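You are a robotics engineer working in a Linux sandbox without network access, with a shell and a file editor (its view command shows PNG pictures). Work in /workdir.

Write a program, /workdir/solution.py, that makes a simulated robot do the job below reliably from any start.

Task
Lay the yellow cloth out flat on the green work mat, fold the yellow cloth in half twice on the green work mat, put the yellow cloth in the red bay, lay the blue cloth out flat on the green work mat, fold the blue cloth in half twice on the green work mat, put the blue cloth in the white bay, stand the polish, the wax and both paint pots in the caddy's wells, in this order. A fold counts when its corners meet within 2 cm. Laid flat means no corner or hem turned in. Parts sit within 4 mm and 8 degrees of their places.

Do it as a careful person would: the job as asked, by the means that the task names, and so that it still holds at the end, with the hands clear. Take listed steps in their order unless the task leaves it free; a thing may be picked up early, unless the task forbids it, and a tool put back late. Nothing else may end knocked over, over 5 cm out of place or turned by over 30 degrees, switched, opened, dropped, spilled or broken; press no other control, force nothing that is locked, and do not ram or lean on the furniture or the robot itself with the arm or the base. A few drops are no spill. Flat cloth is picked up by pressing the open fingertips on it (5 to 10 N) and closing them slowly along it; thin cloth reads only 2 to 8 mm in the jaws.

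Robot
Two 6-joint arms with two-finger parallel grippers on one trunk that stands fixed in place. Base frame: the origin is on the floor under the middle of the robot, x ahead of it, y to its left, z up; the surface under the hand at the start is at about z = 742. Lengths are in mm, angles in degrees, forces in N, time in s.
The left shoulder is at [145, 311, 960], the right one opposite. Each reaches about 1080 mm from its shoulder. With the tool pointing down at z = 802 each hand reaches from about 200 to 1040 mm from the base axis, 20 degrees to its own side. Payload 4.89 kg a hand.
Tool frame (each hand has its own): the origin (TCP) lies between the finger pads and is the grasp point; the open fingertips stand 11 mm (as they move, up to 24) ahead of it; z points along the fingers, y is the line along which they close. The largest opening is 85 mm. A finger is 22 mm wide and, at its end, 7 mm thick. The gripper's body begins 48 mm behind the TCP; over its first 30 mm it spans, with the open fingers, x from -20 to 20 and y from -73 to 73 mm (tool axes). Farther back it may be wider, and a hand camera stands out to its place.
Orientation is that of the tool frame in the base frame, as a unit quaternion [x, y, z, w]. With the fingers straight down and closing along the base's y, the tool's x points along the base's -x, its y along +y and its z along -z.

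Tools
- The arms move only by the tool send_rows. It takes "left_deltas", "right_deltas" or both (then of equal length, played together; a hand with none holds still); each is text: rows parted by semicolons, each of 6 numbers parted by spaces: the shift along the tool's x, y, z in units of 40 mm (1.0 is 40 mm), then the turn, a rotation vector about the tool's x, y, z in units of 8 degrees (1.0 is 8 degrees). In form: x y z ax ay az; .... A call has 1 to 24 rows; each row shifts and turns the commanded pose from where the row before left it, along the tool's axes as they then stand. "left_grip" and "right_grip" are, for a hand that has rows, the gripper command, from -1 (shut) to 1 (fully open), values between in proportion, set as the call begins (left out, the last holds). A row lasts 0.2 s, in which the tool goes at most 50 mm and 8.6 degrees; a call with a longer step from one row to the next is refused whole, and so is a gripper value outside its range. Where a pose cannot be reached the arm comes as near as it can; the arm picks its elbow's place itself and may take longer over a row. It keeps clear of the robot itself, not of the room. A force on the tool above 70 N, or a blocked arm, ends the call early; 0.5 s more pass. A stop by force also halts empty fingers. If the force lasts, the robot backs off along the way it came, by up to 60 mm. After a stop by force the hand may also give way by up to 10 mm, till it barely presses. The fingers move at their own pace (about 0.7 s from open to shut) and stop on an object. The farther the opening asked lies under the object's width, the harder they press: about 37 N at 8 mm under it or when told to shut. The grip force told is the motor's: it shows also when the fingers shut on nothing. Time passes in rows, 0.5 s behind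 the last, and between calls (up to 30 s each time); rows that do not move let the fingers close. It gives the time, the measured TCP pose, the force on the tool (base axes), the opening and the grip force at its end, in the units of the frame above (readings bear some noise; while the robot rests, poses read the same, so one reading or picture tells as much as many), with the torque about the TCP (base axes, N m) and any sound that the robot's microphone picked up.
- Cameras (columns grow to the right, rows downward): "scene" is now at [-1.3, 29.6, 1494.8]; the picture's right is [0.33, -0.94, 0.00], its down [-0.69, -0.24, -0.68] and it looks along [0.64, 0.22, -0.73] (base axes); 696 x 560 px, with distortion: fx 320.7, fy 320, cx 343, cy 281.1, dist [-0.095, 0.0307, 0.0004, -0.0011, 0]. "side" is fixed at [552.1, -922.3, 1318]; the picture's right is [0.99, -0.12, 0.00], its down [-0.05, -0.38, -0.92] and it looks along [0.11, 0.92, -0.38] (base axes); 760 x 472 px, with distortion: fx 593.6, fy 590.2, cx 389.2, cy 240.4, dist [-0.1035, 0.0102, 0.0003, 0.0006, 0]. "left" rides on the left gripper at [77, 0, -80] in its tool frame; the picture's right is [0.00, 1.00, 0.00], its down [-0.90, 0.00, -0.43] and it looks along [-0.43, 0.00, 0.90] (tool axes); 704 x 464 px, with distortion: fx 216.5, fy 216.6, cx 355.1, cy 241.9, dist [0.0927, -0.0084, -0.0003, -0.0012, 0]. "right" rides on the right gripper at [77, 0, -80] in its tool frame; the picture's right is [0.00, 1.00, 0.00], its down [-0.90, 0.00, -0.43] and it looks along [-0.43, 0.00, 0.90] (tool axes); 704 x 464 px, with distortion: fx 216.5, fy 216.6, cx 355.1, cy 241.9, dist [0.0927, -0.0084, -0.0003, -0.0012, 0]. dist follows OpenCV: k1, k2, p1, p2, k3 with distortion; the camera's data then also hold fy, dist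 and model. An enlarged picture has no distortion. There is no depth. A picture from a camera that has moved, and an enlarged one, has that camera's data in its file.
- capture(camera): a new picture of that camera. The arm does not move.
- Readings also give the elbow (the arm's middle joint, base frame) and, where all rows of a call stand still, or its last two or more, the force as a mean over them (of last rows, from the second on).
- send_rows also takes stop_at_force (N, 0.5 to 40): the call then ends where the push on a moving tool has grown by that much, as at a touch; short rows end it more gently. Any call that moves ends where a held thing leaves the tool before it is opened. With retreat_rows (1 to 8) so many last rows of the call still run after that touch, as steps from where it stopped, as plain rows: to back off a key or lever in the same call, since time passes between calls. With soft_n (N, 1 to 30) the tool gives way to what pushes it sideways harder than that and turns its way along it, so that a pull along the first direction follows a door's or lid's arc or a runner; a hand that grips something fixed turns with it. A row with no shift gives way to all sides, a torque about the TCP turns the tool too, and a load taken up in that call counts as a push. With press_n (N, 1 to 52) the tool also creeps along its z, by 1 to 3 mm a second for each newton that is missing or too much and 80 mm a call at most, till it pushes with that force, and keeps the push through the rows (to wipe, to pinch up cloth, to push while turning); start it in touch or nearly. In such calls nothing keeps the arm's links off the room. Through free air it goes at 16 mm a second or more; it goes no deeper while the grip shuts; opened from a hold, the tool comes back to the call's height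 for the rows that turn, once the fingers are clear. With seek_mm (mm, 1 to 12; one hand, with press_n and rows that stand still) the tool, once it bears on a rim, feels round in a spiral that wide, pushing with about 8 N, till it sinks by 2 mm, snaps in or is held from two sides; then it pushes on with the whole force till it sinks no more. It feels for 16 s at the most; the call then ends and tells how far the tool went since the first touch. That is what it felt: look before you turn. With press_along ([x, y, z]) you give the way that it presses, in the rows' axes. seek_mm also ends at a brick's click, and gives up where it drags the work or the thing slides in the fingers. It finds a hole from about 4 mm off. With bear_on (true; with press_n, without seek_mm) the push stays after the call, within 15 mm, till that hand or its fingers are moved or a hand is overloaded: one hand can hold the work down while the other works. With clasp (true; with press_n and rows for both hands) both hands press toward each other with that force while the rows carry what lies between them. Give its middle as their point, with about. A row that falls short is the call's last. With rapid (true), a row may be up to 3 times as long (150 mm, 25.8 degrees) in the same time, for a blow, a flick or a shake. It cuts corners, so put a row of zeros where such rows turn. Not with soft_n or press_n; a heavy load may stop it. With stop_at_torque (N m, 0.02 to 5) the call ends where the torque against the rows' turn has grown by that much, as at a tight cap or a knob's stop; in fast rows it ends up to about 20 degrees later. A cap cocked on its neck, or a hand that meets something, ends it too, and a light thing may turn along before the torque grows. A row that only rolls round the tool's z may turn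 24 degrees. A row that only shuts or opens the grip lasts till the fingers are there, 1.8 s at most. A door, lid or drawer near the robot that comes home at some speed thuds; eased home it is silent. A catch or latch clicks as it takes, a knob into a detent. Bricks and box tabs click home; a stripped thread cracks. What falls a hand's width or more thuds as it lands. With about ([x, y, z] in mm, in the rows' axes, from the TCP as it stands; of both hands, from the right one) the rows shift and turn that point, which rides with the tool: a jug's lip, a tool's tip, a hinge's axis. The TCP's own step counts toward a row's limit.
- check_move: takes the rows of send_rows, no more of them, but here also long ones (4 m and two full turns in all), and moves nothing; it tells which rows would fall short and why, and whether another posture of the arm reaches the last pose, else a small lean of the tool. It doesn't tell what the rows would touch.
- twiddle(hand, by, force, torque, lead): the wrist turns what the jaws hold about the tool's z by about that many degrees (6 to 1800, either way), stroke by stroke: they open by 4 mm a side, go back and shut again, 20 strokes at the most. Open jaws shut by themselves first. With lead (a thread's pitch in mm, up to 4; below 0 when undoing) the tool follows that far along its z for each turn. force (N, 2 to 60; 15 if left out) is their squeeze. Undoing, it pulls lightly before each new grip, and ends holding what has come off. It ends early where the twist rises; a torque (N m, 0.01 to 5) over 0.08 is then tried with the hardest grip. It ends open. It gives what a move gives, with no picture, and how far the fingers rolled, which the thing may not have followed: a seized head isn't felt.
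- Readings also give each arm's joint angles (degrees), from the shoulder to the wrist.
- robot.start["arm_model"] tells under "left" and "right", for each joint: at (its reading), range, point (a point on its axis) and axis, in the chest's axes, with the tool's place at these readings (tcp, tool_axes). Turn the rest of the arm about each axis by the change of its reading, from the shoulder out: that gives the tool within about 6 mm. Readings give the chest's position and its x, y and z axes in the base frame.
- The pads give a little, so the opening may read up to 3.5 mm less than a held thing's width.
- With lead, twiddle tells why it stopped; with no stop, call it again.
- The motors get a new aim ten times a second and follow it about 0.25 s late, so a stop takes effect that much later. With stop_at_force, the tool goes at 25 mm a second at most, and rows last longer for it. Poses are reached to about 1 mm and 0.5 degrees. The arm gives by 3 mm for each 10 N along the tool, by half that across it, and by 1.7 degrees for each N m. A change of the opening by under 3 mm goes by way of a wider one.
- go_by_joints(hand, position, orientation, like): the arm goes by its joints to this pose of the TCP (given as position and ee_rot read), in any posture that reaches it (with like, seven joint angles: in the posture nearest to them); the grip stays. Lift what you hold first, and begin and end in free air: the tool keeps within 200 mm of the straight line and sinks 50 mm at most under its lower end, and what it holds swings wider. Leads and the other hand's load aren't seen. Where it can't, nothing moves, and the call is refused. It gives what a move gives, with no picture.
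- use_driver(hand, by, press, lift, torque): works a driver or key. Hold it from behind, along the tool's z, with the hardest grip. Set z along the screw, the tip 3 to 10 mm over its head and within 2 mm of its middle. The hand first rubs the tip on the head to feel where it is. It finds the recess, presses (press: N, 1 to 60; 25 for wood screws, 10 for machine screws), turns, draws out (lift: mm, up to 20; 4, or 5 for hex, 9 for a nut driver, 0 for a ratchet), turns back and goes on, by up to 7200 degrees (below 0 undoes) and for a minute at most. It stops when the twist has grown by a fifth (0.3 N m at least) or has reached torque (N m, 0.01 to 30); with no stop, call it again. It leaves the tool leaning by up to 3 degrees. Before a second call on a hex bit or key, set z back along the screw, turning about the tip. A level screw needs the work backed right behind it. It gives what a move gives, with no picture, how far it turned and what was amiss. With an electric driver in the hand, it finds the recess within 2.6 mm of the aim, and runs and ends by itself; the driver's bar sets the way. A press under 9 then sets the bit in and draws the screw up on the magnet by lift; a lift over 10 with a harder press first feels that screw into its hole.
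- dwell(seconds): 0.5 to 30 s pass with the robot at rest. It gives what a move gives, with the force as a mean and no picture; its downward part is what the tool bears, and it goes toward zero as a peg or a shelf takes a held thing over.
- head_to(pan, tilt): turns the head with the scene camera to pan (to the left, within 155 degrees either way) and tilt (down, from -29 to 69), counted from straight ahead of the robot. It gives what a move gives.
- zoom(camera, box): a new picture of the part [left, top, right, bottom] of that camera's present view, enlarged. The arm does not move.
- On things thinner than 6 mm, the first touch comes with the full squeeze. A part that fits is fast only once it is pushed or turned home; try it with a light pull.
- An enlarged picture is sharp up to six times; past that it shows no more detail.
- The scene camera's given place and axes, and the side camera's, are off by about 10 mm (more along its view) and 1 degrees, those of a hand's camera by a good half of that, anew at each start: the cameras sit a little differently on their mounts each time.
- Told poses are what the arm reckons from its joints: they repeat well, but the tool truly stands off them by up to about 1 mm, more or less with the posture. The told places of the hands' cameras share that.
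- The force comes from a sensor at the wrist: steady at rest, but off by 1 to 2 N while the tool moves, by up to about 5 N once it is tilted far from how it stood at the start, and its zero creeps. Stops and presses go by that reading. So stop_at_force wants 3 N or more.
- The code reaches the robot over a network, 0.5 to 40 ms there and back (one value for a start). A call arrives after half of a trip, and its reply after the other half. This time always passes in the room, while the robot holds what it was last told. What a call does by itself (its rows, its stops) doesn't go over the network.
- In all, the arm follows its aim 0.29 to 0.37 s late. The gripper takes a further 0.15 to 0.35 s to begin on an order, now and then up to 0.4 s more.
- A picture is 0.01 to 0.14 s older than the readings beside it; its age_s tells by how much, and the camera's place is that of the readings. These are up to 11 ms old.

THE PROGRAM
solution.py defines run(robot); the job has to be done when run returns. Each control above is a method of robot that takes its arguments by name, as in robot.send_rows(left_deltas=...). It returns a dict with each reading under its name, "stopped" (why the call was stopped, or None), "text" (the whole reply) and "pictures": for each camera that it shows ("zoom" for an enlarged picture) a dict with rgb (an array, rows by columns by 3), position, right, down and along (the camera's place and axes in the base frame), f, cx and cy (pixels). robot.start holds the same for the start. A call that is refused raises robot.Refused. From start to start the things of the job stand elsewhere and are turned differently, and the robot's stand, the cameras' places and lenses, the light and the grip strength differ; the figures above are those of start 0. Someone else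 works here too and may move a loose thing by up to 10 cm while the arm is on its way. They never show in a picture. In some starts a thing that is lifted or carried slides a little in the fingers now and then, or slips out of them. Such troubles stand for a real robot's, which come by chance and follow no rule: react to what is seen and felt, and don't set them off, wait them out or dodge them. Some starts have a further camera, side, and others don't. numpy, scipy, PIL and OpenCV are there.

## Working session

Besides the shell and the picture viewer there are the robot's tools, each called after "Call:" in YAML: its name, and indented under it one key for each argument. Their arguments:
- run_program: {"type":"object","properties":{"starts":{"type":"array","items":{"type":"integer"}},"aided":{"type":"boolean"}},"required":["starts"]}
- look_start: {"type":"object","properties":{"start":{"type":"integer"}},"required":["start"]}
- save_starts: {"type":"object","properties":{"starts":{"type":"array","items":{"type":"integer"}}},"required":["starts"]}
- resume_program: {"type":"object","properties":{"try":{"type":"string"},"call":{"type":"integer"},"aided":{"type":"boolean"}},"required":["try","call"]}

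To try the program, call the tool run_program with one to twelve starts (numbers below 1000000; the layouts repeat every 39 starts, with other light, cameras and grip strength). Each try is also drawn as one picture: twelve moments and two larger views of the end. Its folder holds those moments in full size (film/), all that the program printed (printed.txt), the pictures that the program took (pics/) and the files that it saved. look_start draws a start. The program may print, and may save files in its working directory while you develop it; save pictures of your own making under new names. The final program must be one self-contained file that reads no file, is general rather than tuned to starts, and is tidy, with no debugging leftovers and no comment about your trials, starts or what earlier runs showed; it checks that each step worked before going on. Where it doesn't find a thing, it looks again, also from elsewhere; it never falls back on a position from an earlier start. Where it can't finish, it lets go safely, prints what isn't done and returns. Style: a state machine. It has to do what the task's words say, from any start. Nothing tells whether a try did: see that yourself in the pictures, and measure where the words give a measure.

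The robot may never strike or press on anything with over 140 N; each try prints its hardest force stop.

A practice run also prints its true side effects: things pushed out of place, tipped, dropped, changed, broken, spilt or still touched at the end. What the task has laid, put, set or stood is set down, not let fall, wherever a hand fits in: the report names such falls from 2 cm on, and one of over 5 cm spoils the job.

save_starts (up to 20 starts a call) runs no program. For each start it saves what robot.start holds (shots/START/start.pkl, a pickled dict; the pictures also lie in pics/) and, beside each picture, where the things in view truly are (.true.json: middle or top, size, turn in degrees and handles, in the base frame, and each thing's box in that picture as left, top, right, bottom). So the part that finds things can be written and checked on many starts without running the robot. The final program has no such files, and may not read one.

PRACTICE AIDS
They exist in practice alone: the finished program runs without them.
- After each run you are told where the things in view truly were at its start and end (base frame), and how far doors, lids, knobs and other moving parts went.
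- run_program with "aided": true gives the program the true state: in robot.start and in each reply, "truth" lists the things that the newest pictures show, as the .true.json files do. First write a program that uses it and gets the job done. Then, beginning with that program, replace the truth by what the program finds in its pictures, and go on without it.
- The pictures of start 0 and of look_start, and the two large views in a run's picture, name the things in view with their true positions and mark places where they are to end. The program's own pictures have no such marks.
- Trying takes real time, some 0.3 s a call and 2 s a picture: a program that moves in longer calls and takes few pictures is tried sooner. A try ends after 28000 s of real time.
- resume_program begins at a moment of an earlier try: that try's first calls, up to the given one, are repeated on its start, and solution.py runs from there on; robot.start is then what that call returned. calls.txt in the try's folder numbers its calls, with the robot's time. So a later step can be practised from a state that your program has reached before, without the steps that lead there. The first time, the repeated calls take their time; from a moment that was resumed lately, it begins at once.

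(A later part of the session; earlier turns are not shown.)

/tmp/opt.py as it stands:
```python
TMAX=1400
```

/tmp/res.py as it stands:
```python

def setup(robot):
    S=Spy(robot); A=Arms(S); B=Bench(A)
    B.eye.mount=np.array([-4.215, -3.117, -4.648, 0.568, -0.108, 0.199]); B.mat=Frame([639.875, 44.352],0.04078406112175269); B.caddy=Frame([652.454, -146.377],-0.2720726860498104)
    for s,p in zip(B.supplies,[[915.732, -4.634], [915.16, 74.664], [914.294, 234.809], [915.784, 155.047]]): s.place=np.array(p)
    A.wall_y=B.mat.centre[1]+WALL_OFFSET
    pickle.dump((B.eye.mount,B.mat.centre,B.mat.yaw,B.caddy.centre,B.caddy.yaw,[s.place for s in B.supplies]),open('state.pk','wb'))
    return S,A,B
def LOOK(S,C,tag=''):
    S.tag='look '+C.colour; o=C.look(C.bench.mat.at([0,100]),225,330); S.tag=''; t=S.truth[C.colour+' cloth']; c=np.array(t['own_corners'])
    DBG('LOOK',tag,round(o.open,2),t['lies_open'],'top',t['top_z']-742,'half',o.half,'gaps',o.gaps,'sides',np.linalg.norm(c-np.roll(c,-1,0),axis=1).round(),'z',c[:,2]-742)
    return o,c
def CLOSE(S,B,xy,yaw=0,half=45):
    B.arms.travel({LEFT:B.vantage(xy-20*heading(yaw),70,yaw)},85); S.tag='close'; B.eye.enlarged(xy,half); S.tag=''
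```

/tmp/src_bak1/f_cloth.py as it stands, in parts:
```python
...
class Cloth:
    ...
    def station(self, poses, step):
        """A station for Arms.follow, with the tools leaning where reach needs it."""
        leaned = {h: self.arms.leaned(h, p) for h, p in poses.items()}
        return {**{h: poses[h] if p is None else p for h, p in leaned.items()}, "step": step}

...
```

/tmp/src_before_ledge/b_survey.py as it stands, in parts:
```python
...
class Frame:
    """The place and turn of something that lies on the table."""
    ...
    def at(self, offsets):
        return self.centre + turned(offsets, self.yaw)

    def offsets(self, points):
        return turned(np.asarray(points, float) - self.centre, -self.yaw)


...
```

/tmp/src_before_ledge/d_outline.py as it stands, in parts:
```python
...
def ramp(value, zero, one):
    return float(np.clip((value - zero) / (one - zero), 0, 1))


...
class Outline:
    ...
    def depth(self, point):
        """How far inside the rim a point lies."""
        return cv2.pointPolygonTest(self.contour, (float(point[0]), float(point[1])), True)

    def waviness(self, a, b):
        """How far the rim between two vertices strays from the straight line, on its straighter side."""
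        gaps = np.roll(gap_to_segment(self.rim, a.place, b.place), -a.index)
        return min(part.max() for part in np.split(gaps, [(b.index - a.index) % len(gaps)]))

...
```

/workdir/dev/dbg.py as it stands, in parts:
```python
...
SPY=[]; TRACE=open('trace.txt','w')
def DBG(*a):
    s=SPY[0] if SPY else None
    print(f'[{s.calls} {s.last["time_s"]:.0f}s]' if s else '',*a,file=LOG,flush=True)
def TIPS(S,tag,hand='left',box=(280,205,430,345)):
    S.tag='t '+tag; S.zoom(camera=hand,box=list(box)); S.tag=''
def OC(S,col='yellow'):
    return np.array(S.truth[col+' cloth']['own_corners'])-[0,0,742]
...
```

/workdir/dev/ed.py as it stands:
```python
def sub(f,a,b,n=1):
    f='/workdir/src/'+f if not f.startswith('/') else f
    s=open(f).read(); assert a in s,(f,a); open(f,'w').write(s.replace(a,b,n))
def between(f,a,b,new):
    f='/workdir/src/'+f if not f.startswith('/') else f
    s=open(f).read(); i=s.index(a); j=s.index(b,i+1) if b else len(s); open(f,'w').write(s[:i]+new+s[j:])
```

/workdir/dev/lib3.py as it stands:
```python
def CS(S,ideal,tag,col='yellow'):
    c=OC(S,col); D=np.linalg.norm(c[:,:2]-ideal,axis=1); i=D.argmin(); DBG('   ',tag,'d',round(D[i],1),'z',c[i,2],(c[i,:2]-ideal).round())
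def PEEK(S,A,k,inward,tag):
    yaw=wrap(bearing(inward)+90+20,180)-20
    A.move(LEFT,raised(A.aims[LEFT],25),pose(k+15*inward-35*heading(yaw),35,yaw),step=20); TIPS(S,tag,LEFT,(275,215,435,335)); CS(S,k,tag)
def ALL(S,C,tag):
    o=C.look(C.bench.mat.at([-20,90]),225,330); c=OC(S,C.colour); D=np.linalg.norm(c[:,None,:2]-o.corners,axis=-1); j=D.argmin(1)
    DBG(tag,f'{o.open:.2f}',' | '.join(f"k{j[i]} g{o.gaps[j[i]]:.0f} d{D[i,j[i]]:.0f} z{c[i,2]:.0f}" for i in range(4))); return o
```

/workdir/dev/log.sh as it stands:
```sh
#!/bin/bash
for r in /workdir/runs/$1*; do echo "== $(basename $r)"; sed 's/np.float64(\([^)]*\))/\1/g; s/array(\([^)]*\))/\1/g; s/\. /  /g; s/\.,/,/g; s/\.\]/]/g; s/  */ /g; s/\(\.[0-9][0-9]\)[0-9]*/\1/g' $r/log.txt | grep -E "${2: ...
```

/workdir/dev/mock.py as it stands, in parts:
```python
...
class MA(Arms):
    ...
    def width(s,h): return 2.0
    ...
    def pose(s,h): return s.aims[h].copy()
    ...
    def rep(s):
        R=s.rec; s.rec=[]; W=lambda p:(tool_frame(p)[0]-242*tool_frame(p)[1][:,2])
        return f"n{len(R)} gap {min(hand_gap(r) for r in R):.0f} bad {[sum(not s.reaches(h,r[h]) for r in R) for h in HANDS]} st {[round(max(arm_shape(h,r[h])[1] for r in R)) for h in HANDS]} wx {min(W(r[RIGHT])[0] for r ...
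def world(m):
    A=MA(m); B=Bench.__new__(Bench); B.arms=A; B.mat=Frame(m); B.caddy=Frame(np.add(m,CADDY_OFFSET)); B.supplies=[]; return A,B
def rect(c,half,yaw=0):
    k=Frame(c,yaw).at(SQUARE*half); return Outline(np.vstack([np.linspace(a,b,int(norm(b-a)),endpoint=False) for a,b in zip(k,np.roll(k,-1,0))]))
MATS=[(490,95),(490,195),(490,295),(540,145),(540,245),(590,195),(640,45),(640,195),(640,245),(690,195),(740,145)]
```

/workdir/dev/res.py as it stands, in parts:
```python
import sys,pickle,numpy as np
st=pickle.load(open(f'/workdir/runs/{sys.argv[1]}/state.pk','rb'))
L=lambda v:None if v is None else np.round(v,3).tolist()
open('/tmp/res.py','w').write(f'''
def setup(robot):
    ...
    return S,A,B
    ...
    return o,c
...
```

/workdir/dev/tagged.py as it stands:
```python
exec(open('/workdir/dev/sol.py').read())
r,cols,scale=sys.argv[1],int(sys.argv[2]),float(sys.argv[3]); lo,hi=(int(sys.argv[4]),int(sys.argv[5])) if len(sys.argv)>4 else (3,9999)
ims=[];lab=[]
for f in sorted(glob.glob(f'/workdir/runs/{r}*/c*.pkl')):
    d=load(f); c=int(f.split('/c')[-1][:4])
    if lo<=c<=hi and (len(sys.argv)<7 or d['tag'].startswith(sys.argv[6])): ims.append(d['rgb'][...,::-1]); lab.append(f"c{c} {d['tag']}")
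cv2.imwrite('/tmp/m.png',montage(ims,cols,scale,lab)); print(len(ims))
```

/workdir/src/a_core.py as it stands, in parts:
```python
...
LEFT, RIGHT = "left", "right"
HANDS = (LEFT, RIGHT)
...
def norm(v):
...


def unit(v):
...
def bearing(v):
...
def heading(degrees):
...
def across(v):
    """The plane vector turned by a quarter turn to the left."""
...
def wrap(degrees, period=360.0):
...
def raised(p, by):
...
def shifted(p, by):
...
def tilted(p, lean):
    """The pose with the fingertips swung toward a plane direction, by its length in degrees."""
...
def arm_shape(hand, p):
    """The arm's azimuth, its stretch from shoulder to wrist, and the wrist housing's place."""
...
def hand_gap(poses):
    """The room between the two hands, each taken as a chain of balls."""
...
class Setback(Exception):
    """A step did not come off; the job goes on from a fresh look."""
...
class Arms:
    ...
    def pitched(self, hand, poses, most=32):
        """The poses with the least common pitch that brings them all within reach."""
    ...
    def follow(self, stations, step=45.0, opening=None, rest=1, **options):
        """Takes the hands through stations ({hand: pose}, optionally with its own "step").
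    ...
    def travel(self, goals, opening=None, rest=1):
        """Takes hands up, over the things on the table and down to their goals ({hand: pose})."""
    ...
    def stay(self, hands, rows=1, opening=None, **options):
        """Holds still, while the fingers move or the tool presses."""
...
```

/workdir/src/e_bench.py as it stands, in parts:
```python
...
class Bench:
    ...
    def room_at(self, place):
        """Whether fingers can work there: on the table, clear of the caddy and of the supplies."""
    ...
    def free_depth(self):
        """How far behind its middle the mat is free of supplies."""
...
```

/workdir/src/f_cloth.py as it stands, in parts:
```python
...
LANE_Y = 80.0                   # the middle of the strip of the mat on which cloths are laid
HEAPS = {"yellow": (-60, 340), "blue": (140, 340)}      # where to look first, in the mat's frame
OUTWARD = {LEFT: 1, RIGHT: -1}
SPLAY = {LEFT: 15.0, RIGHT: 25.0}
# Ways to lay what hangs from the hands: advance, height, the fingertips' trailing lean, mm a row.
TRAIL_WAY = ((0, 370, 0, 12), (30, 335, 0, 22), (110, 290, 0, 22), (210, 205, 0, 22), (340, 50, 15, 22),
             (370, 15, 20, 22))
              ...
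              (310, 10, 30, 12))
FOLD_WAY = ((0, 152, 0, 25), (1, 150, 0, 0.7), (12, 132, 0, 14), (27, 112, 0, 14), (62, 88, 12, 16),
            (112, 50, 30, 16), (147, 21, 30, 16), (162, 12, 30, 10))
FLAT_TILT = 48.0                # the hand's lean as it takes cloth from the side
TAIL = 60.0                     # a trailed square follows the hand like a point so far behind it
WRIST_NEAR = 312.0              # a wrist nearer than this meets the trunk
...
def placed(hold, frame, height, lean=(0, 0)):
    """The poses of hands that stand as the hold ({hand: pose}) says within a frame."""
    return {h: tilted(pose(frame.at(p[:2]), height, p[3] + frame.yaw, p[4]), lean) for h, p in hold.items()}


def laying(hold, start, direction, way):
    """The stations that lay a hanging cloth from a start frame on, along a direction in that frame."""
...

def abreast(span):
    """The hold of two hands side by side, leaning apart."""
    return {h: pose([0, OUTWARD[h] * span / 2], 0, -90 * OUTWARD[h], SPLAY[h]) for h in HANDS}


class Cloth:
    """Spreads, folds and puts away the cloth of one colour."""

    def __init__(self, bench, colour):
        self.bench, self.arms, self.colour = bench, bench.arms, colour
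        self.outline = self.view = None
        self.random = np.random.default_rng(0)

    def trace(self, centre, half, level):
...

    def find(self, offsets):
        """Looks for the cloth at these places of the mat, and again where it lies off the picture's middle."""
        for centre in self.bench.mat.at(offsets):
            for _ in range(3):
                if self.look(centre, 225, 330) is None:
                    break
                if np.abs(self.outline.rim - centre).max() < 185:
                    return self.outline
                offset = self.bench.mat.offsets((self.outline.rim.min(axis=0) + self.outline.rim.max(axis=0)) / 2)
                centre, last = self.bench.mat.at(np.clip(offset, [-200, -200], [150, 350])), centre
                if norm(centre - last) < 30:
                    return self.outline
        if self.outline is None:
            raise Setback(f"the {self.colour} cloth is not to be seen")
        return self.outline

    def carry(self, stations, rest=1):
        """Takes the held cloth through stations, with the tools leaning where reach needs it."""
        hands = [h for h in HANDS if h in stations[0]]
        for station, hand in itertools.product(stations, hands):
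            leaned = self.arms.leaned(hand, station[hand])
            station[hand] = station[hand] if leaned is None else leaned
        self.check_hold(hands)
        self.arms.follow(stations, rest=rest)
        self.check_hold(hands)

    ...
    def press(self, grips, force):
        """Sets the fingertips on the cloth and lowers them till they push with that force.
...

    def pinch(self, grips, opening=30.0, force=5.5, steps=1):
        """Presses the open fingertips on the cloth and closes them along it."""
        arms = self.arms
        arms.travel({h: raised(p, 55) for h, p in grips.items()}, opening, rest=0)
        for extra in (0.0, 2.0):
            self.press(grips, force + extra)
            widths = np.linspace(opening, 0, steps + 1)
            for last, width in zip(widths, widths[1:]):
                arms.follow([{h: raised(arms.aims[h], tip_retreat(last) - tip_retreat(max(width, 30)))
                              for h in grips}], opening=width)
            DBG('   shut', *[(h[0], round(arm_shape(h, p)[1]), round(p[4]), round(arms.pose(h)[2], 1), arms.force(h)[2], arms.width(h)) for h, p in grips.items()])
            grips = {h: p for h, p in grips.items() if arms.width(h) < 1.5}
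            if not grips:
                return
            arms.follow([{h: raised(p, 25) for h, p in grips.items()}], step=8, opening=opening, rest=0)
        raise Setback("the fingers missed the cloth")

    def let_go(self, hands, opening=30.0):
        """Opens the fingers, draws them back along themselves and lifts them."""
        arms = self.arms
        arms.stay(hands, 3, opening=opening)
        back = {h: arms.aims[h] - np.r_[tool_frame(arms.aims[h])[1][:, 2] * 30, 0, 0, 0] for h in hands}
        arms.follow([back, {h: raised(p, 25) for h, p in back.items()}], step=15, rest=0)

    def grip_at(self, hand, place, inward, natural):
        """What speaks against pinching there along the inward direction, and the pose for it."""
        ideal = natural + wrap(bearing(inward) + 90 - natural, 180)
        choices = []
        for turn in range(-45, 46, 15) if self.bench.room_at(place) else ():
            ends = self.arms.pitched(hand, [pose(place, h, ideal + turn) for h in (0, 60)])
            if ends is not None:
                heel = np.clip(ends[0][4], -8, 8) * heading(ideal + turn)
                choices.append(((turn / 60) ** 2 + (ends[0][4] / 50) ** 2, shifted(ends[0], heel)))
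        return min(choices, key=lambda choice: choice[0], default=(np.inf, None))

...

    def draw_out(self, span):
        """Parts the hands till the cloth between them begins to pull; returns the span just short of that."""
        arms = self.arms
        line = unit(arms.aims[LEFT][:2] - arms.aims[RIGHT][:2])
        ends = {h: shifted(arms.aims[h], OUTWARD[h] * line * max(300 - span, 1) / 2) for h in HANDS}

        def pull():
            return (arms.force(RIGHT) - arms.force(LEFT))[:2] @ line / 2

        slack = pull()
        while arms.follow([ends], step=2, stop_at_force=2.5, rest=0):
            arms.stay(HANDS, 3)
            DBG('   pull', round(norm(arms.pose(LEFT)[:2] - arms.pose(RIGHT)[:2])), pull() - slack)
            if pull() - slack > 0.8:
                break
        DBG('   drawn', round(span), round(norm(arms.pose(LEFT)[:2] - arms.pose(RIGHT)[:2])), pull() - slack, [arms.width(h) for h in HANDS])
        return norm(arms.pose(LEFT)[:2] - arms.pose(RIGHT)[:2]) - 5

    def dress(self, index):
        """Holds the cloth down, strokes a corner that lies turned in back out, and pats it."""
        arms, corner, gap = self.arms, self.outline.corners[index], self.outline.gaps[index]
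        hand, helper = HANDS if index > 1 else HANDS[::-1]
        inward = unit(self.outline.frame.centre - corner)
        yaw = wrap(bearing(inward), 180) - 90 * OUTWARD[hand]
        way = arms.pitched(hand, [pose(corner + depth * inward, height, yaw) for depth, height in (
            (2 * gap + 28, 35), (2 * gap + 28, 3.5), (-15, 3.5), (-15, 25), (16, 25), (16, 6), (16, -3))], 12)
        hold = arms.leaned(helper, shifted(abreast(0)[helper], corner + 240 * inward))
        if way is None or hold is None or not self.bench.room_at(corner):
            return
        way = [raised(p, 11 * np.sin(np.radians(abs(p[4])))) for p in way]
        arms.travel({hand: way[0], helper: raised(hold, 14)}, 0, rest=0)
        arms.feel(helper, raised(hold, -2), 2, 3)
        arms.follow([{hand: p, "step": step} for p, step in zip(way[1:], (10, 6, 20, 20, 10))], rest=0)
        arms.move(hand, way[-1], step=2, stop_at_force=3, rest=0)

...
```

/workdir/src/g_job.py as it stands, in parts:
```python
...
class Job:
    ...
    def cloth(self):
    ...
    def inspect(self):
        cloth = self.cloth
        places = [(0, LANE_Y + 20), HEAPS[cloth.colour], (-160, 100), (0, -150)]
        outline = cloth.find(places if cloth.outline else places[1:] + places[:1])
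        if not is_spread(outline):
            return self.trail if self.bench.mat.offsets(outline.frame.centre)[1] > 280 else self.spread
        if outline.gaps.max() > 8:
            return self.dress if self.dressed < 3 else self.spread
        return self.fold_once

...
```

```bash
cd /workdir && cp -r src /tmp/src_052 && cat > /tmp/p.py <<'EOF'
exec(open('/workdir/dev/ed.py').read())
F='f_cloth.py'
between(F,'TRAIL_WAY =','FOLD_WAY =','''TRAIL_WAY = ((0, 370, 0, 12), (30, 330, 0, 22), (110, 285, 0, 22), (210, 200, 0, 22), (340, 45, 0, 22),
             (370, 8, 0, 22))
SPREAD_WAY = ((0, 280, 0, 12), (25, 237, 0, 15), (75, 192, 0, 18), (165, 117, 0, 22), (270, 32, 0, 22),
              (305, 5, 0, 12))
''')
sub(F,'FLAT_TILT =','BITE = 22.0                     # how far within its tip a corner is pinched\nFLAT_TILT =')
sub(F,'p[3] + frame.yaw, p[4]), lean)','p[3] + frame.yaw, *p[4:]), lean)')
between(F,'def abreast(','class Cloth','''def abreast(span, sense):
    """The hold of two hands on the corners of a cloth that they draw forward (sense 1) or back (-1)."""
    splay = ramp(span, 205, 130)
    return {h: tilted(pose([0, side * span / 2], 0, bearing([-sense, -side])), [0, -side * splay * SPLAY[h]])
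            for h, side in OUTWARD.items()}


''')
sub(F,'''        self.random = np''','''        self.centre = None              # where it should lie
        self.held_at = []               # where the hands last let go of it
        self.random = np''')
between(F,'    def find(self','            for _ in range(3)','''    def find(self):
        """Looks for the cloth where it should lie, else elsewhere; and again, if it is off the picture's middle."""
        places = list(self.bench.mat.at([HEAPS[self.colour], (0, LANE_Y + 20), (-160, 100), (0, -150)]))
        for centre in places if self.centre is None else [self.centre] + places[1:] + places[:1]:
''')
between(F,'    def grip_at(','    def draw_out(','''    def grip_at(self, hand, place, yaw):
        """What speaks against pinching up a ridge there that runs along the yaw, and the pose for it.

        A pinch leaves a crease. Along a corner's diagonal that does no harm; across it, it turns the corner in.
        """
        choices = []
        for turn in range(-30, 31, 10) if self.bench.room_at(place) else ():
            ends = self.arms.pitched(hand, [pose(place, h, yaw + turn) for h in (0, 60)])
            if ends is not None:
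                heel = np.clip(ends[0][4], -8, 8) * heading(yaw + turn)
                choices.append(((turn / 35) ** 2 + (ends[0][4] / 50) ** 2, shifted(ends[0], heel)))
        return min(choices, key=lambda choice: choice[0], default=(np.inf, None))

    def choose_point(self):
        """The best grip for the left hand alone: at a likely corner, else anywhere on the cloth."""
        outline, choices = self.outline, []
        spots = [(v.place + BITE * v.inward, v.inward, v.corner) for v in outline.vertices]
        for place in outline.rim[::40]:
            inward = unit(outline.frame.centre - place)
            spots += [(place + depth * inward, inward, -0.3 - depth / 100) for depth in (25, 60)]
        for (place, inward, merit), about in itertools.product(spots, (0, 180)):
            cost, grip = self.grip_at(LEFT, place, wrap(bearing(inward) + about))
            if grip is not None and outline.depth(place + 8 * inward) > 6:
                choices.append((merit - cost - abs(grip[3]) / 900 + self.random.normal(0, 0.1), grip))
        if not choices:
            raise Setback(f"the {self.colour} cloth is out of reach")
        return max(choices, key=lambda choice: choice[0])[1]

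    def trail(self, grip):
        """Lifts the cloth by one point till it hangs, and trails it out across the mat."""
        mat, ridge = self.bench.mat, BITE * heading(grip[3])
        start = Frame(mat.at([-30, 330]), mat.yaw + 7)
        sense = 1 if self.outline.depth(grip[:2] + ridge) > self.outline.depth(grip[:2] - ridge) else -1
        way = laying({LEFT: pose([0, 0], 0, 90 * sense)}, start, [0, -1], TRAIL_WAY)
        self.pinch({LEFT: grip})
        self.carry([{LEFT: pose(grip[:2] + share * (start.centre - grip[:2]), height, grip[3]), "step": step}
                    for share, height, step in ((0.1, 120, 25), (0.6, 370, 35))], rest=0)
        self.carry(way)
        self.centre, self.held_at = start.at([0, -225]), []
        self.let_go([LEFT])

    def choose_pair(self):
        """The best grips for both hands: at two likely corners, at best the ends of a hem that hung free."""
        outline, choices = self.outline, []
        for right, left in itertools.permutations(outline.vertices, 2):
            span, turn = norm(left.place - right.place), wrap(bearing(left.place - right.place) - 90)
            if span < 150 or not -80 < turn < 100:
                continue
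            costs, grips = zip(*(self.grip_at(h, v.place + BITE * v.inward, facing + wrap(bearing(v.inward) - facing))
                                 for h, v, facing in ((LEFT, left, turn - 90), (RIGHT, right, turn + 90))))
            hem = ramp(outline.waviness(left, right), 25, 10) * ramp(abs(span - 240), 45, 20)
            again = sum(norm(v.place - place) < 55 for v in (left, right) for place in self.held_at)
            merit = ((left.corner + right.corner) * (1 + 0.5 * hem) + hem + min(span, 260) / 200
                     - 2 * left.corner * right.corner * ramp(span, 262, 280) - 0.5 * again ** 2
                     - sum(costs) - (turn / 150) ** 2 + self.random.normal(0, 0.1))
            if np.isfinite(merit) and hand_gap(dict(zip(HANDS, grips))) > 20:
                choices.append((merit, dict(zip(HANDS, grips))))
        return max(choices, key=lambda choice: choice[0])[1] if choices else None

    def spread(self, grips):
        """Lifts the cloth by two points, draws it out between them and lays it, the same side up as before."""
        mat = self.bench.mat
        line = grips[LEFT][:2] - grips[RIGHT][:2]
        middle, span, turn = grips[RIGHT][:2] + line / 2, norm(line) - 15, wrap(bearing(line) - 90 - mat.yaw)
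        sense = 1 if sum(heading(p[3]) for p in grips.values()) @ across(line) > 0 else -1
        farthest = min(np.clip(790 - mat.centre[0], 140, 205), self.bench.free_depth() - 45)
        nearest = max(WRIST_NEAR + 20 - mat.centre[0], -235)
        start = Frame(mat.at([nearest if sense > 0 else farthest, LANE_Y]), mat.yaw)
        hold = abreast(span, sense)
        aloft, stations = placed(hold, start, 0), []
        for share, height in ((0, 40), (0.1, 120), (0.25, 200), (0.5, 265), (0.75, 280), (1, 280)):
            frame = Frame(middle + share * (start.at([40 * sense, 0]) - middle), mat.yaw + (1 - share) * turn)
            stations.append({h: np.r_[p[:3], grips[h][3:] + share * (aloft[h][3:] - grips[h][3:])]
                             for h, p in placed(hold, frame, height).items()} | {"step": 28})
        self.pinch(grips)
        self.carry(stations, rest=3)
        self.carry(laying(abreast(self.draw_out(span), sense), start, [sense, 0], SPREAD_WAY))
        self.centre, self.held_at = start.at([205 * sense, 0]), [self.arms.aims[h][:2] for h in HANDS]
        self.let_go(HANDS)

''')
sub(F,'''        while arms.follow([ends], step=2, stop_at_force=2.5, rest=0):
''','''        for _ in range(8):
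            if not arms.follow([ends], step=2, stop_at_force=2.5, rest=0):
                break
''')
sub(F,'max(300 - span, 1)','max(285 - span, 1)')
sub(F,'abreast(0)[helper]','abreast(0, 0)[helper]')
G='g_job.py'
between(G,'        places = [(0, LANE_Y','        if not is_spread','        outline = cloth.find()\n')
EOF
python3 /tmp/p.py && cat dev/sol.py | head -12 && cat > /tmp/t.py <<'EOF'
exec(open('/workdir/dev/mock.py').read())
for m in MATS:
  for sense in (-1,1):
    A,B=world(m); C=Cloth(B,'yellow'); far=min(np.clip(790-m[0],140,205),215); near=max(332-m[0],-235)
    cx=far-197 if sense>0 else near+197
    C.outline=rect(B.mat.at([cx,80]),np.array([125,125])); k=C.outline.corners
    C.held_at=[k[0],k[3]] if sense>0 else [k[1],k[2]]
    g=C.choose_pair()
    C.draw_out=lambda s:205
    C.spread(g); last=A.rec[-8]
    print(m,sense,[(B.mat.offsets(p[:2]).round(),p[3:5].round()) for p in g.values()],[last[h][3:].round() for h in HANDS],A.rep())
EOF
dev/mk.sh dev/main.py /tmp/opt.py; python3 /tmp/t.py | sed 's/array//g; s/  */ /g'
```

```text
import glob,sys
sys.path.insert(0,'/workdir/dev')
exec(''.join(open(f).read() for f in sorted(glob.glob('/workdir/src/*.py'))))
from ld import *
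from montage import montage
import os,pickle,json,time
np.set_printoptions(suppress=True, precision=1, linewidth=200)
def runs(p): return sorted([r for r in os.listdir('/workdir/runs') if r.startswith(p)],key=lambda r:(r[:3],int(r.split('start')[1].split('_')[0])))
def truth0(n):
    T={};pots=[]
    for f in glob.glob(f'/workdir/shots/{n%39}/pics/*.true.json'):
        J=json.load(open(f)); J=J if isinstance(J,list) else J.get('things',J)
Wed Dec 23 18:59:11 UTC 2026
(490, 95) -1 [(([-70., 189.]), ([-45., 0.])), (([-70., -29.]), ([45., 0.]))] [([-45., 0., 0.]), ([45., 0., 0.])] n88 gap 74 bad [0, 0] st [629, 766] wx 390
(490, 95) 1 [(([117., 189.]), ([-135., 0.])), (([117., -29.]), ([135., 0.]))] [([-135., -0., 0.]), ([135., -0., 0.])] n96 gap 74 bad [0, 0] st [501, 656] wx 332
(490, 195) -1 [(([-70., 189.]), ([-45., 0.])), (([-70., -29.]), ([45., 0.]))] [([-45., 0., 0.]), ([45., 0., 0.])] n88 gap 74 bad [0, 0] st [617, 798] wx 390
(490, 195) 1 [(([117., 189.]), ([-135., 0.])), (([117., -29.]), ([135., 0.]))] [([-135., -0., 0.]), ([135., -0., 0.])] n96 gap 74 bad [0, 0] st [475, 724] wx 332
(490, 295) -1 [(([-70., 189.]), ([-45., 0.])), (([-70., -29.]), ([45., 0.]))] [([-45., 0., 0.]), ([45., 0., 0.])] n88 gap 74 bad [0, 0] st [618, 803] wx 390
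(490, 295) 1 [(([117., 189.]), ([-135., 0.])), (([117., -29.]), ([135., 0.]))] [([-135., -0., 0.]), ([135., -0., 0.])] n96 gap 74 bad [13, 0] st [477, 799] wx 332
(540, 145) -1 [(([-120., 189.]), ([-45., 0.])), (([-120., -29.]), ([45., 0.]))] [([-45., 0., 0.]), ([45., 0., 0.])] n89 gap 74 bad [0, 0] st [665, 801] wx 420
(540, 145) 1 [(([117., 189.]), ([-135., 0.])), (([117., -29.]), ([135., 0.]))] [([-135., -0., 0.]), ([135., -0., 0.])] n97 gap 74 bad [0, 0] st [522, 710] wx 332
(540, 245) -1 [(([-120., 189.]), ([-45., 0.])), (([-120., -29.]), ([45., 0.]))] [([-45., 0., 0.]), ([45., 0., 0.])] n89 gap 74 bad [0, 0] st [659, 805] wx 420
(540, 245) 1 [(([117., 189.]), ([-135., 0.])), (([117., -29.]), ([135., 0.]))] [([-135., -0., 0.]), ([135., -0., 0.])] n97 gap 74 bad [0, 0] st [509, 779] wx 332
(590, 195) -1 [(([-147., 189.]), ([-45., 0.])), (([-147., -29.]), ([45., 0.]))] [([-45., 0., 0.]), ([45., 0., 0.])] n89 gap 74 bad [0, 0] st [700, 804] wx 431
(590, 195) 1 [(([112., 189.]), ([-135., 0.])), (([112., -29.]), ([135., 0.]))] [([-135., -0., 0.]), ([135., -0., 0.])] n97 gap 74 bad [0, 0] st [554, 776] wx 355
(640, 45) -1 [(([-147., 189.]), ([-45., 0.])), (([-147., -29.]), ([45., 0.]))] [([-45., 0., 0.]), ([45., 0., 0.])] n89 gap 74 bad [0, 0] st [722, 792] wx 437
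(640, 45) 1 [(([ 62., 189.]), ([-135., 0.])), (([ 62., -29.]), ([135., 0.]))] [([-135., -0., 0.]), ([135., -0., 0.])] n97 gap 74 bad [0, 0] st [627, 684] wx 405
(640, 195) -1 [(([-147., 189.]), ([-45., 0.])), (([-147., -29.]), ([45., 0.]))] [([-45., 0., 0.]), ([45., 0., 0.])] n89 gap 74 bad [0, 0] st [700, 804] wx 437
(640, 195) 1 [(([ 62., 189.]), ([-135., 0.])), (([ 62., -29.]), ([135., 0.]))] [([-135., -0., 0.]), ([135., -0., 0.])] n97 gap 74 bad [0, 0] st [587, 777] wx 405
(640, 245) -1 [(([-147., 189.]), ([-45., 0.])), (([-147., -29.]), ([45., 0.]))] [([-45., 0., 0.]), ([45., 0., 0.])] n89 gap 74 bad [0, 0] st [699, 803] wx 437
(640, 245) 1 [(([ 62., 189.]), ([-135., 0.])), (([ 62., -29.]), ([135., 0.]))] [([-135., -0., 0.]), ([135., -1., -4.])] n98 gap 74 bad [0, 0] st [580, 804] wx 405
(690, 195) -1 [(([-147., 189.]), ([-45., 0.])), (([-147., -29.]), ([45., 0.]))] [([-45., 0., 0.]), ([45., 0., 0.])] n89 gap 74 bad [0, 0] st [737, 800] wx 441
(690, 195) 1 [(([ 52., 189.]), ([-135., 0.])), (([ 52., -29.]), ([135., 0.]))] [([-135., -0., 0.]), ([135., -1., -4.])] n97 gap 74 bad [0, 0] st [628, 799] wx 448
(740, 145) -1 [(([-147., 189.]), ([-45., 0.])), (([-147., -29.]), ([45., 0.]))] [([-45., 0., 0.]), ([45., 0., 0.])] n89 gap 74 bad [0, 0] st [786, 805] wx 446
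(740, 145) 1 [(([ 52., 189.]), ([-135., 0.])), (([ 52., -29.]), ([135., 0.]))] [([-135., -0., 0.]), ([135., -1., -4.])] n96 gap 74 bad [0, 0] st [680, 804] wx 451
```

```bash
cd /workdir && cat > /tmp/p.py <<'EOF'
exec(open('/workdir/dev/ed.py').read())
F='f_cloth.py'
sub(F,'''            leaned = self.arms.leaned(hand, station[hand])
''','''            azimuth = arm_shape(hand, station[hand])[0]
            station[hand][3] = np.clip(station[hand][3], azimuth - 168, azimuth + 168) if not station[hand][4:].any() or np.abs(station[hand][4:]).max() < 30 else station[hand][3]
            leaned = self.arms.leaned(hand, station[hand])
''') if 0 else 0
sub(F,'nearest = max(WRIST_NEAR + 20 - mat.centre[0], -235)','nearest = max(WRIST_NEAR + 45 - mat.centre[0], -235)')
sub(F,'bearing([-sense, -side])','-side * (90 + 42 * sense)')
EOF
python3 /tmp/p.py; python3 /tmp/t.py | sed 's/array//g; s/  */ /g' | grep -v "bad \[0, 0\]"
cat > dev/e31.py <<'EOF'
def run(robot):
    S,A,B=setup(robot); C=Cloth(B,'yellow'); C.centre=B.mat.at([-20,90])
    def ALL2(tag):
        o=C.find(); c=OC(S,C.colour); D=np.linalg.norm(c[:,None,:2]-o.corners,axis=-1); j=D.argmin(1)
        DBG(tag,f'{o.open:.2f}',S.truth['yellow cloth']['lies_open'],o.sides.round(),B.mat.offsets(o.frame.centre).round(),' | '.join(f"k{j[i]} g{o.gaps[j[i]]:.0f} d{D[i,j[i]]:.0f} z{c[i,2]:.0f}" for i in range(4)))
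    ALL2('start')
    for i in range(4):
        C.spread(C.choose_pair()); TIPS(S,'l'); TIPS(S,'r',RIGHT); ALL2(f's{i}')
EOF
python3 dev/res.py 037_start3; dev/mk.sh /tmp/res.py dev/lib3.py dev/e31.py
```

```text
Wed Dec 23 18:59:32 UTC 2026
```

Call:
resume_program:
  try: "037_start3"
  call: 113
  aided: true

```text
start 3: the program ran to its end; ended at 426 s after 113 calls; force stops 0; side effects: none; picture: runs/054_start3/film.png
truly, at the start (base frame, mm): yellow cloth middle [577.0, 703.0, 756.0], its own corners [[480.0, 740.0, 741.0], [544.0, 689.0, 741.0], [641.0, 622.0, 741.0], [671.0, 777.0, 742.0]], 30% lying open; green work mat top [640.0, 245.0, 742.0], turned -90.0 degrees; red bay top [539.0, 53.0, 746.0], turned -90.0 degrees; blue cloth middle [812.0, 651.0, 760.0], its own corners [[738.0, 684.0, 742.0], [803.0, 614.0, 740.0], [829.0, 606.0, 799.0], [817.0, 724.0, 741.0]], 25% lying open; white bay top [767.0, 53.0, 746.0], turned -90.0 degrees; polish bottle middle [688.0, 466.0, 786.0], turned -144.0 degrees; wax tin middle [761.0, 314.0, 760.0], turned 63.0 degrees; paint pot middle [783.0, 449.0, 762.0], turned 24.0 degrees; paint pot middle [746.0, 232.0, 762.0], turned 134.0 degrees; polishing caddy middle [653.0, 53.0, 752.0], turned -90.0 degrees; instruction sheet middle [535.0, -200.0, 750.0], its own corners [[423.0, -138.0, 750.0], [438.0, -285.0, 750.0], [647.0, -263.0, 750.0], [632.0, -116.0, 750.0]], 100% lying open
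truly, at the end (base frame, mm): yellow cloth middle [584.0, 332.0, 744.0], its own corners [[698.0, 470.0, 747.0], [714.0, 216.0, 745.0], [467.0, 197.0, 751.0], [464.0, 441.0, 743.0]], 92% lying open; green work mat top [640.0, 245.0, 742.0], turned -90.0 degrees; red bay top [539.0, 53.0, 746.0], turned -90.0 degrees; blue cloth middle [812.0, 651.0, 760.0], its own corners [[738.0, 684.0, 742.0], [803.0, 614.0, 740.0], [829.0, 606.0, 799.0], [817.0, 724.0, 741.0]], 25% lying open; white bay top [767.0, 53.0, 746.0], turned -90.0 degrees; polish bottle middle [915.0, 434.0, 784.0], turned -144.0 degrees; wax tin middle [914.0, 274.0, 758.0], turned 62.0 degrees; paint pot middle [916.0, 354.0, 760.0], turned 24.0 degrees; paint pot middle [916.0, 194.0, 760.0], turned 134.0 degrees; instruction sheet middle [535.0, -200.0, 750.0], its own corners [[423.0, -138.0, 750.0], [438.0, -285.0, 750.0], [647.0, -263.0, 750.0], [632.0, -116.0, 750.0]], 100% lying open; polishing caddy middle [653.0, 53.0, 752.0], turned -90.0 degrees; parts scale tare button middle [729.0, -355.0, 769.0], slid to -0.0 (shut 0.0, open 2.0)
truly, parts that move: parts scale tare button slides from 0 (shut) to 2 (open) mm: -0 at the start, -0 to -0 on the way, -0 at the end; desk lamp switch slides from 0 (shut) to 2 (open) mm: -0 at the start, -0 to -0 on the way, -0 at the end
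```

```bash
cd /workdir; dev/log.sh 054; python3 dev/tagged.py 054 5 0.5 0 999
```

```text
== 054_start3
[3 198s] start 1.03 0.97 [251 248 252 256] [-30 79] k2 g1 d4 z12 | k1 g0 d3 z1 | k0 g5 d7 z10 | k3 g7 d7 z1
[14 222s] shut ('l', 549, 0, 1.3, 6.88, 2.8) ('r', 800, -8, 2.3, 6.76, 0.7)
[23 240s] shut ('r', 800, -8, 2.3, 8.25, 3.9)
[26 248s] pull 216 0.96
[26 248s] drawn 206 216 0.96 [2.3, 1.6]
[34 263s] s0 0.97 0.93 [246 233 245 257] [-39 77] k2 g0 d5 z3 | k1 g0 d4 z3 | k0 g6 d7 z8 | k3 g6 d4 z1
[44 285s] shut ('l', 317, 0, 1.0, 6.71, 0.0) ('r', 659, 0, 0.9, 8.02, 2.3)
[53 303s] shut ('l', 317, 0, 1.1, 6.53, 3.2)
[56 311s] pull 218 1.61
[56 311s] drawn 203 218 1.61 [1.6, 2.1]
[64 325s] s1 0.99 0.95 [248 252 249 239] [-53 90] k2 g2 d3 z1 | k1 g0 d3 z5 | k0 g0 d4 z10 | k3 g1 d5 z1
[73 346s] shut ('l', 516, 0, 1.1, 7.11, 2.3) ('r', 798, 12, 3.3, 6.27, 2.1)
[76 354s] pull 210 1.40
[76 354s] drawn 200 210 1.40 [2.3, 2.1]
[84 369s] s2 0.96 0.92 [231 242 247 257] [-33 62] k2 g0 d4 z6 | k1 g4 d14 z2 | k0 g1 d1 z7 | k3 g2 d1 z1
[95 388s] shut ('l', 315, 0, 1.1, 5.21, 0.0) ('r', 646, 0, 0.8, 7.0, 2.1)
[102 402s] shut ('l', 315, 0, 1.4, 5.66, 2.3)
[105 411s] pull 231 1.58
[105 411s] drawn 208 231 1.58 [2.1, 2.1]
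[113 426s] s3 0.96 0.92 [243 253 226 248] [-57 88] k2 g0 d2 z5 | k1 g0 d3 z3 | k0 g0 d4 z9 | k3 g3 d12 z1
15
```

View /tmp/m.png

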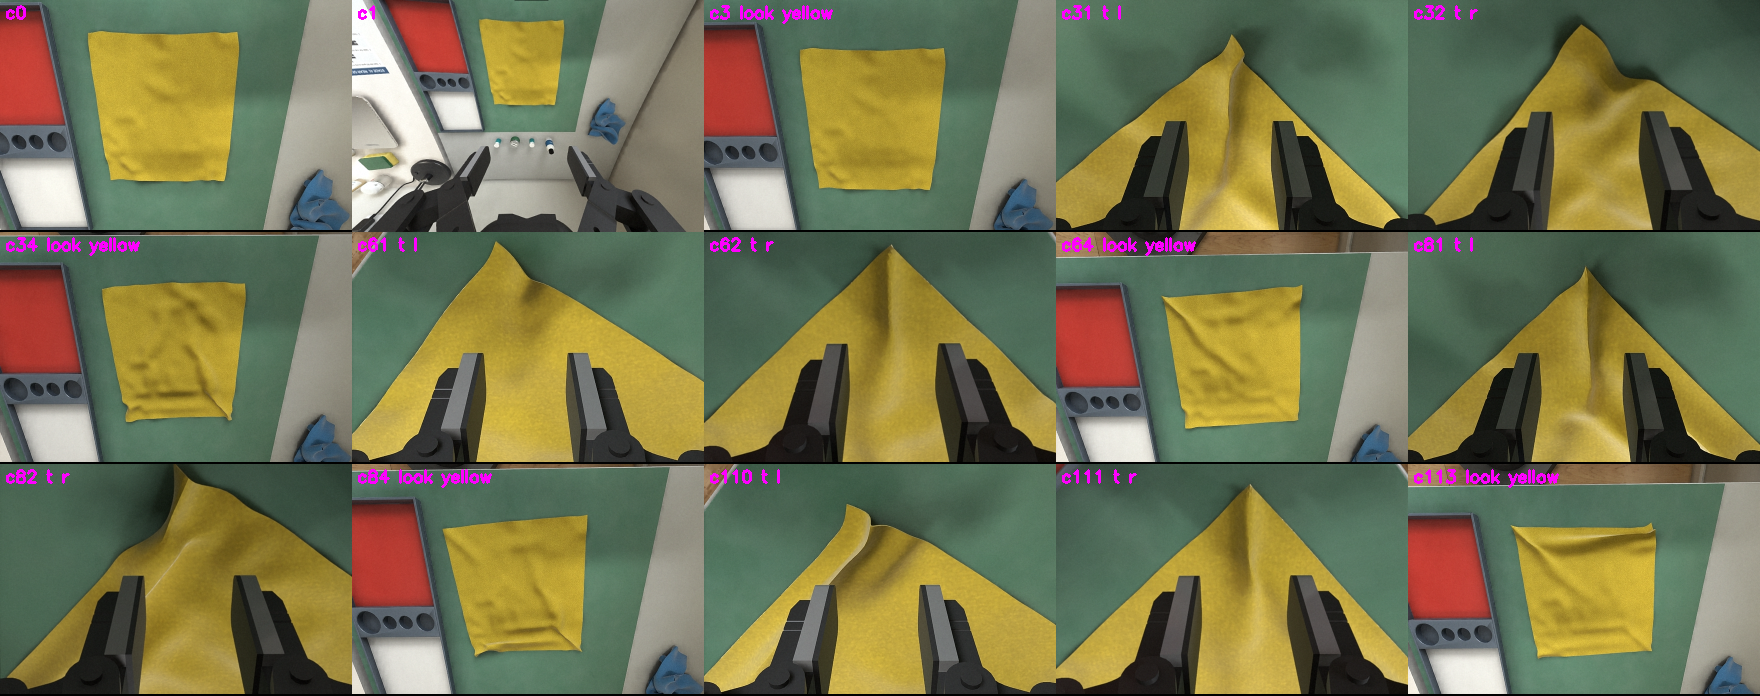

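```bash
cd /workdir && cat > /tmp/p.py <<'EOF'
exec(open('/workdir/dev/ed.py').read())
F='f_cloth.py'
between(F,'    def pinch(','    def let_go(','''    def pinch(self, grips, slack=0.0, opening=30.0):
        """Presses the open fingertips on the cloth and closes them along it.

        Two hands first slide toward each other by the slack, which their pinches then take up.
        """
        arms = self.arms
        middle = np.mean([p[:2] for p in grips.values()], axis=0)
        for force in (5.5, 7.5):
            arms.travel({h: raised(p, 55) for h, p in grips.items()}, opening, rest=0)
            self.press(grips, force)
            for h in grips: TIPS(SPY[0], 'pressed', h)  # DBG
            arms.follow([{h: shifted(arms.aims[h], slack / 2 * unit(middle - p[:2])) for h, p in grips.items()}], step=4)
            arms.stay(list(grips), opening=0)
            for h in grips: TIPS(SPY[0], 'shut', h)  # DBG
            DBG('   shut', *[(h[0], round(arm_shape(h, p)[1]), round(p[4]), round(arms.pose(h)[2], 1), arms.force(h)[2], arms.width(h)) for h, p in grips.items()])
            grips = {h: p for h, p in grips.items() if arms.width(h) < 1.5}
            if not grips:
                return
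            arms.follow([{h: raised(arms.aims[h], 15) for h in grips}], step=8, opening=8, rest=0)
        raise Setback("the fingers missed the cloth")

''')
sub(F,'norm(line) - 15, wrap','norm(line) - 28, wrap')
sub(F,'''        self.pinch(grips)
        self.carry(stations, rest=3)
        self.carry(laying(abreast(self.draw_out(span), sense)''','''        self.pinch(grips, 28)
        self.carry(stations, rest=3)
        if self.outline.open < 0.9:
            span = self.draw_out(span)
        for h in grips: TIPS(SPY[0], 'hang', h)  # DBG
        self.carry(laying(abreast(span, sense)''')
sub(F,"arms.pose(RIGHT)[:2]) - 5\n","arms.pose(RIGHT)[:2]) - 12\n")
EOF
python3 /tmp/p.py; sed -i 's/range(4):$/range(3):/' dev/e31.py;  dev/mk.sh /tmp/res.py dev/lib3.py dev/e31.py
```

```text
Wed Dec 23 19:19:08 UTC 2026
```

Call:
resume_program:
  try: "037_start3"
  call: 113
  aided: true

```text
start 3: the program crashed; ended at 224 s after 19 calls; force stops 0; side effects: pk yellow cloth is still touched; picture: runs/055_start3/film.png
truly, at the start (base frame, mm): yellow cloth middle [577.0, 703.0, 756.0], its own corners [[480.0, 740.0, 741.0], [544.0, 689.0, 741.0], [641.0, 622.0, 741.0], [671.0, 777.0, 742.0]], 30% lying open; green work mat top [640.0, 245.0, 742.0], turned -90.0 degrees; red bay top [539.0, 53.0, 746.0], turned -90.0 degrees; blue cloth middle [812.0, 651.0, 760.0], its own corners [[738.0, 684.0, 742.0], [803.0, 614.0, 740.0], [829.0, 606.0, 799.0], [817.0, 724.0, 741.0]], 25% lying open; white bay top [767.0, 53.0, 746.0], turned -90.0 degrees; polish bottle middle [688.0, 466.0, 786.0], turned -144.0 degrees; wax tin middle [761.0, 314.0, 760.0], turned 63.0 degrees; paint pot middle [783.0, 449.0, 762.0], turned 24.0 degrees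; paint pot middle [746.0, 232.0, 762.0], turned 134.0 degrees; polishing caddy middle [653.0, 53.0, 752.0], turned -90.0 degrees; instruction sheet middle [535.0, -200.0, 750.0], its own corners [[423.0, -138.0, 750.0], [438.0, -285.0, 750.0], [647.0, -263.0, 750.0], [632.0, -116.0, 750.0]], 100% lying open
truly, at the end (base frame, mm): yellow cloth middle [613.0, 322.0, 747.0], its own corners [[737.0, 432.0, 782.0], [736.0, 207.0, 745.0], [491.0, 199.0, 751.0], [497.0, 447.0, 743.0]], 90% lying open; green work mat top [640.0, 245.0, 742.0], turned -90.0 degrees; red bay top [539.0, 53.0, 746.0], turned -90.0 degrees; blue cloth middle [812.0, 651.0, 760.0], its own corners [[738.0, 684.0, 742.0], [803.0, 614.0, 740.0], [829.0, 606.0, 799.0], [817.0, 724.0, 741.0]], 25% lying open; white bay top [767.0, 53.0, 746.0], turned -90.0 degrees; polish bottle middle [915.0, 434.0, 784.0], turned -144.0 degrees; wax tin middle [914.0, 274.0, 758.0], turned 62.0 degrees; paint pot middle [916.0, 354.0, 760.0], turned 24.0 degrees; paint pot middle [916.0, 194.0, 760.0], turned 134.0 degrees; polishing caddy middle [653.0, 53.0, 752.0], turned -90.0 degrees
truly, parts that move: parts scale tare button slides from 0 (shut) to 2 (open) mm: -0 at the start, -0 to -0 on the way, -0 at the end
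Traceback (most recent call last):
  File "solution.py", line 1499, in run
    C.spread(C.choose_pair()); TIPS(S,'l'); TIPS(S,'r',RIGHT); ALL2(f's{i}')
    ~~~~~~~~^^^^^^^^^^^^^^^^^
  File "solution.py", line 1109, in spread
    self.carry(stations, rest=3)
    ~~~~~~~~~~^^^^^^^^^^^^^^^^^^
  File "solution.py", line 980, in carry
    self.arms.follow(stations, rest=rest)
    ~~~~~~~~~~~~~~~~^^^^^^^^^^^^^^^^^^^^^
  File "solution.py", line 204, in follow
    raise (Slipped if "left the tool" in why else Setback)(why)
<run_path>.Slipped: stopped in row 4 (right hand): the held thing left the tool; the commanded pose is now the measured one
```

```bash
cd /workdir; dev/log.sh 055; python3 dev/tagged.py 055 9 0.31 4 999
```

```text
== 055_start3
[3 198s] start 1.03 0.97 [251 248 252 255] [-29 79] k2 g1 d4 z12 | k1 g0 d3 z1 | k0 g5 d7 z10 | k3 g6 d6 z1
[18 222s] shut ('l', 550, 0, 1.0, 6.32, 2.3) ('r', 799, -8, 2.1, 6.82, 3.2)
[19 224s] TEXT ['stopped in row 4 (right hand): the held thing left the tool; the commanded pose is now the measured one']
4
```

View /tmp/m.png

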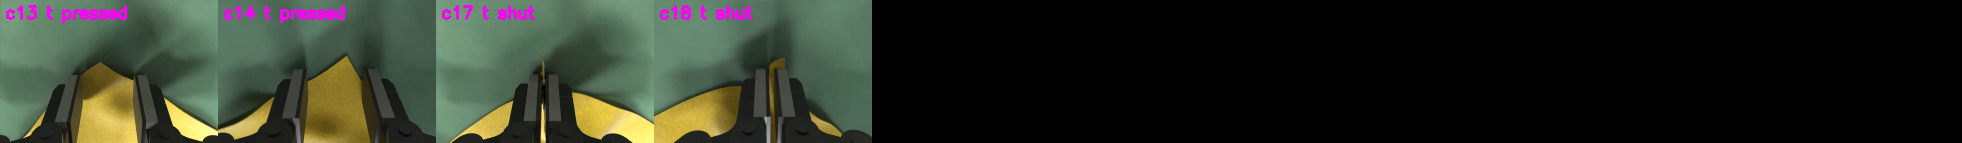

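```bash
cd /workdir && python3 dev/tagged.py 055 2 0.9 4 999; tail -8 runs/055_start3/trace.txt | cut -c1-200
```

```text
4
11 213.7 r 4 [-0.1  0.   0.6] {} -> [721.6 215.    1.1] F [0.8, 0.8, 4.4] m 4.05 w 30.4 
12 215.1 r 4 [-0.1  0.   0.5] {} -> [721.7 215.1   1.1] F [0.0, 0.7, 6.0] m 5.88 w 30.4 
15 216.9 l 5 [-8.4 11.2  0. ] {} -> [721.  417.7   0.7] F [0.4, 1.6, 4.5] m - w 29.9 
15 216.9 r 5 [ -7.4 -11.8  -0.9] {} -> [720.7 228.9   1. ] F [1.1, -0.3, 5.2] m - w 30.4 
16 222.5 l 1 [0. 0. 0.] {'left_grip': -1.0, 'right_grip': -1.0} -> [721.1 417.8   1. ] F [-0.2, -0.1, 6.6] m 6.32 w 2.3 
16 222.5 r 1 [0. 0. 0.] {'left_grip': -1.0, 'right_grip': -1.0} -> [721.  229.4   1.9] F [-0.2, 0.4, 6.8] m 6.82 w 3.2 
19 223.9 l 23 [-201.6 -188.5 -281.4] {} -> [720.4 418.2  35.2] F [0.0, 0.1, 1.3] m - w 2.1 stopped in row 4 (right hand): the held thing left the tool;
19 223.9 r 23 [-177.4  164.9 -295.6] {} -> [719.7 226.8  32.8] F [0.2, 1.3, 0.9] m - w 0.0 stopped in row 4 (right hand): the held thing left the tool;
```

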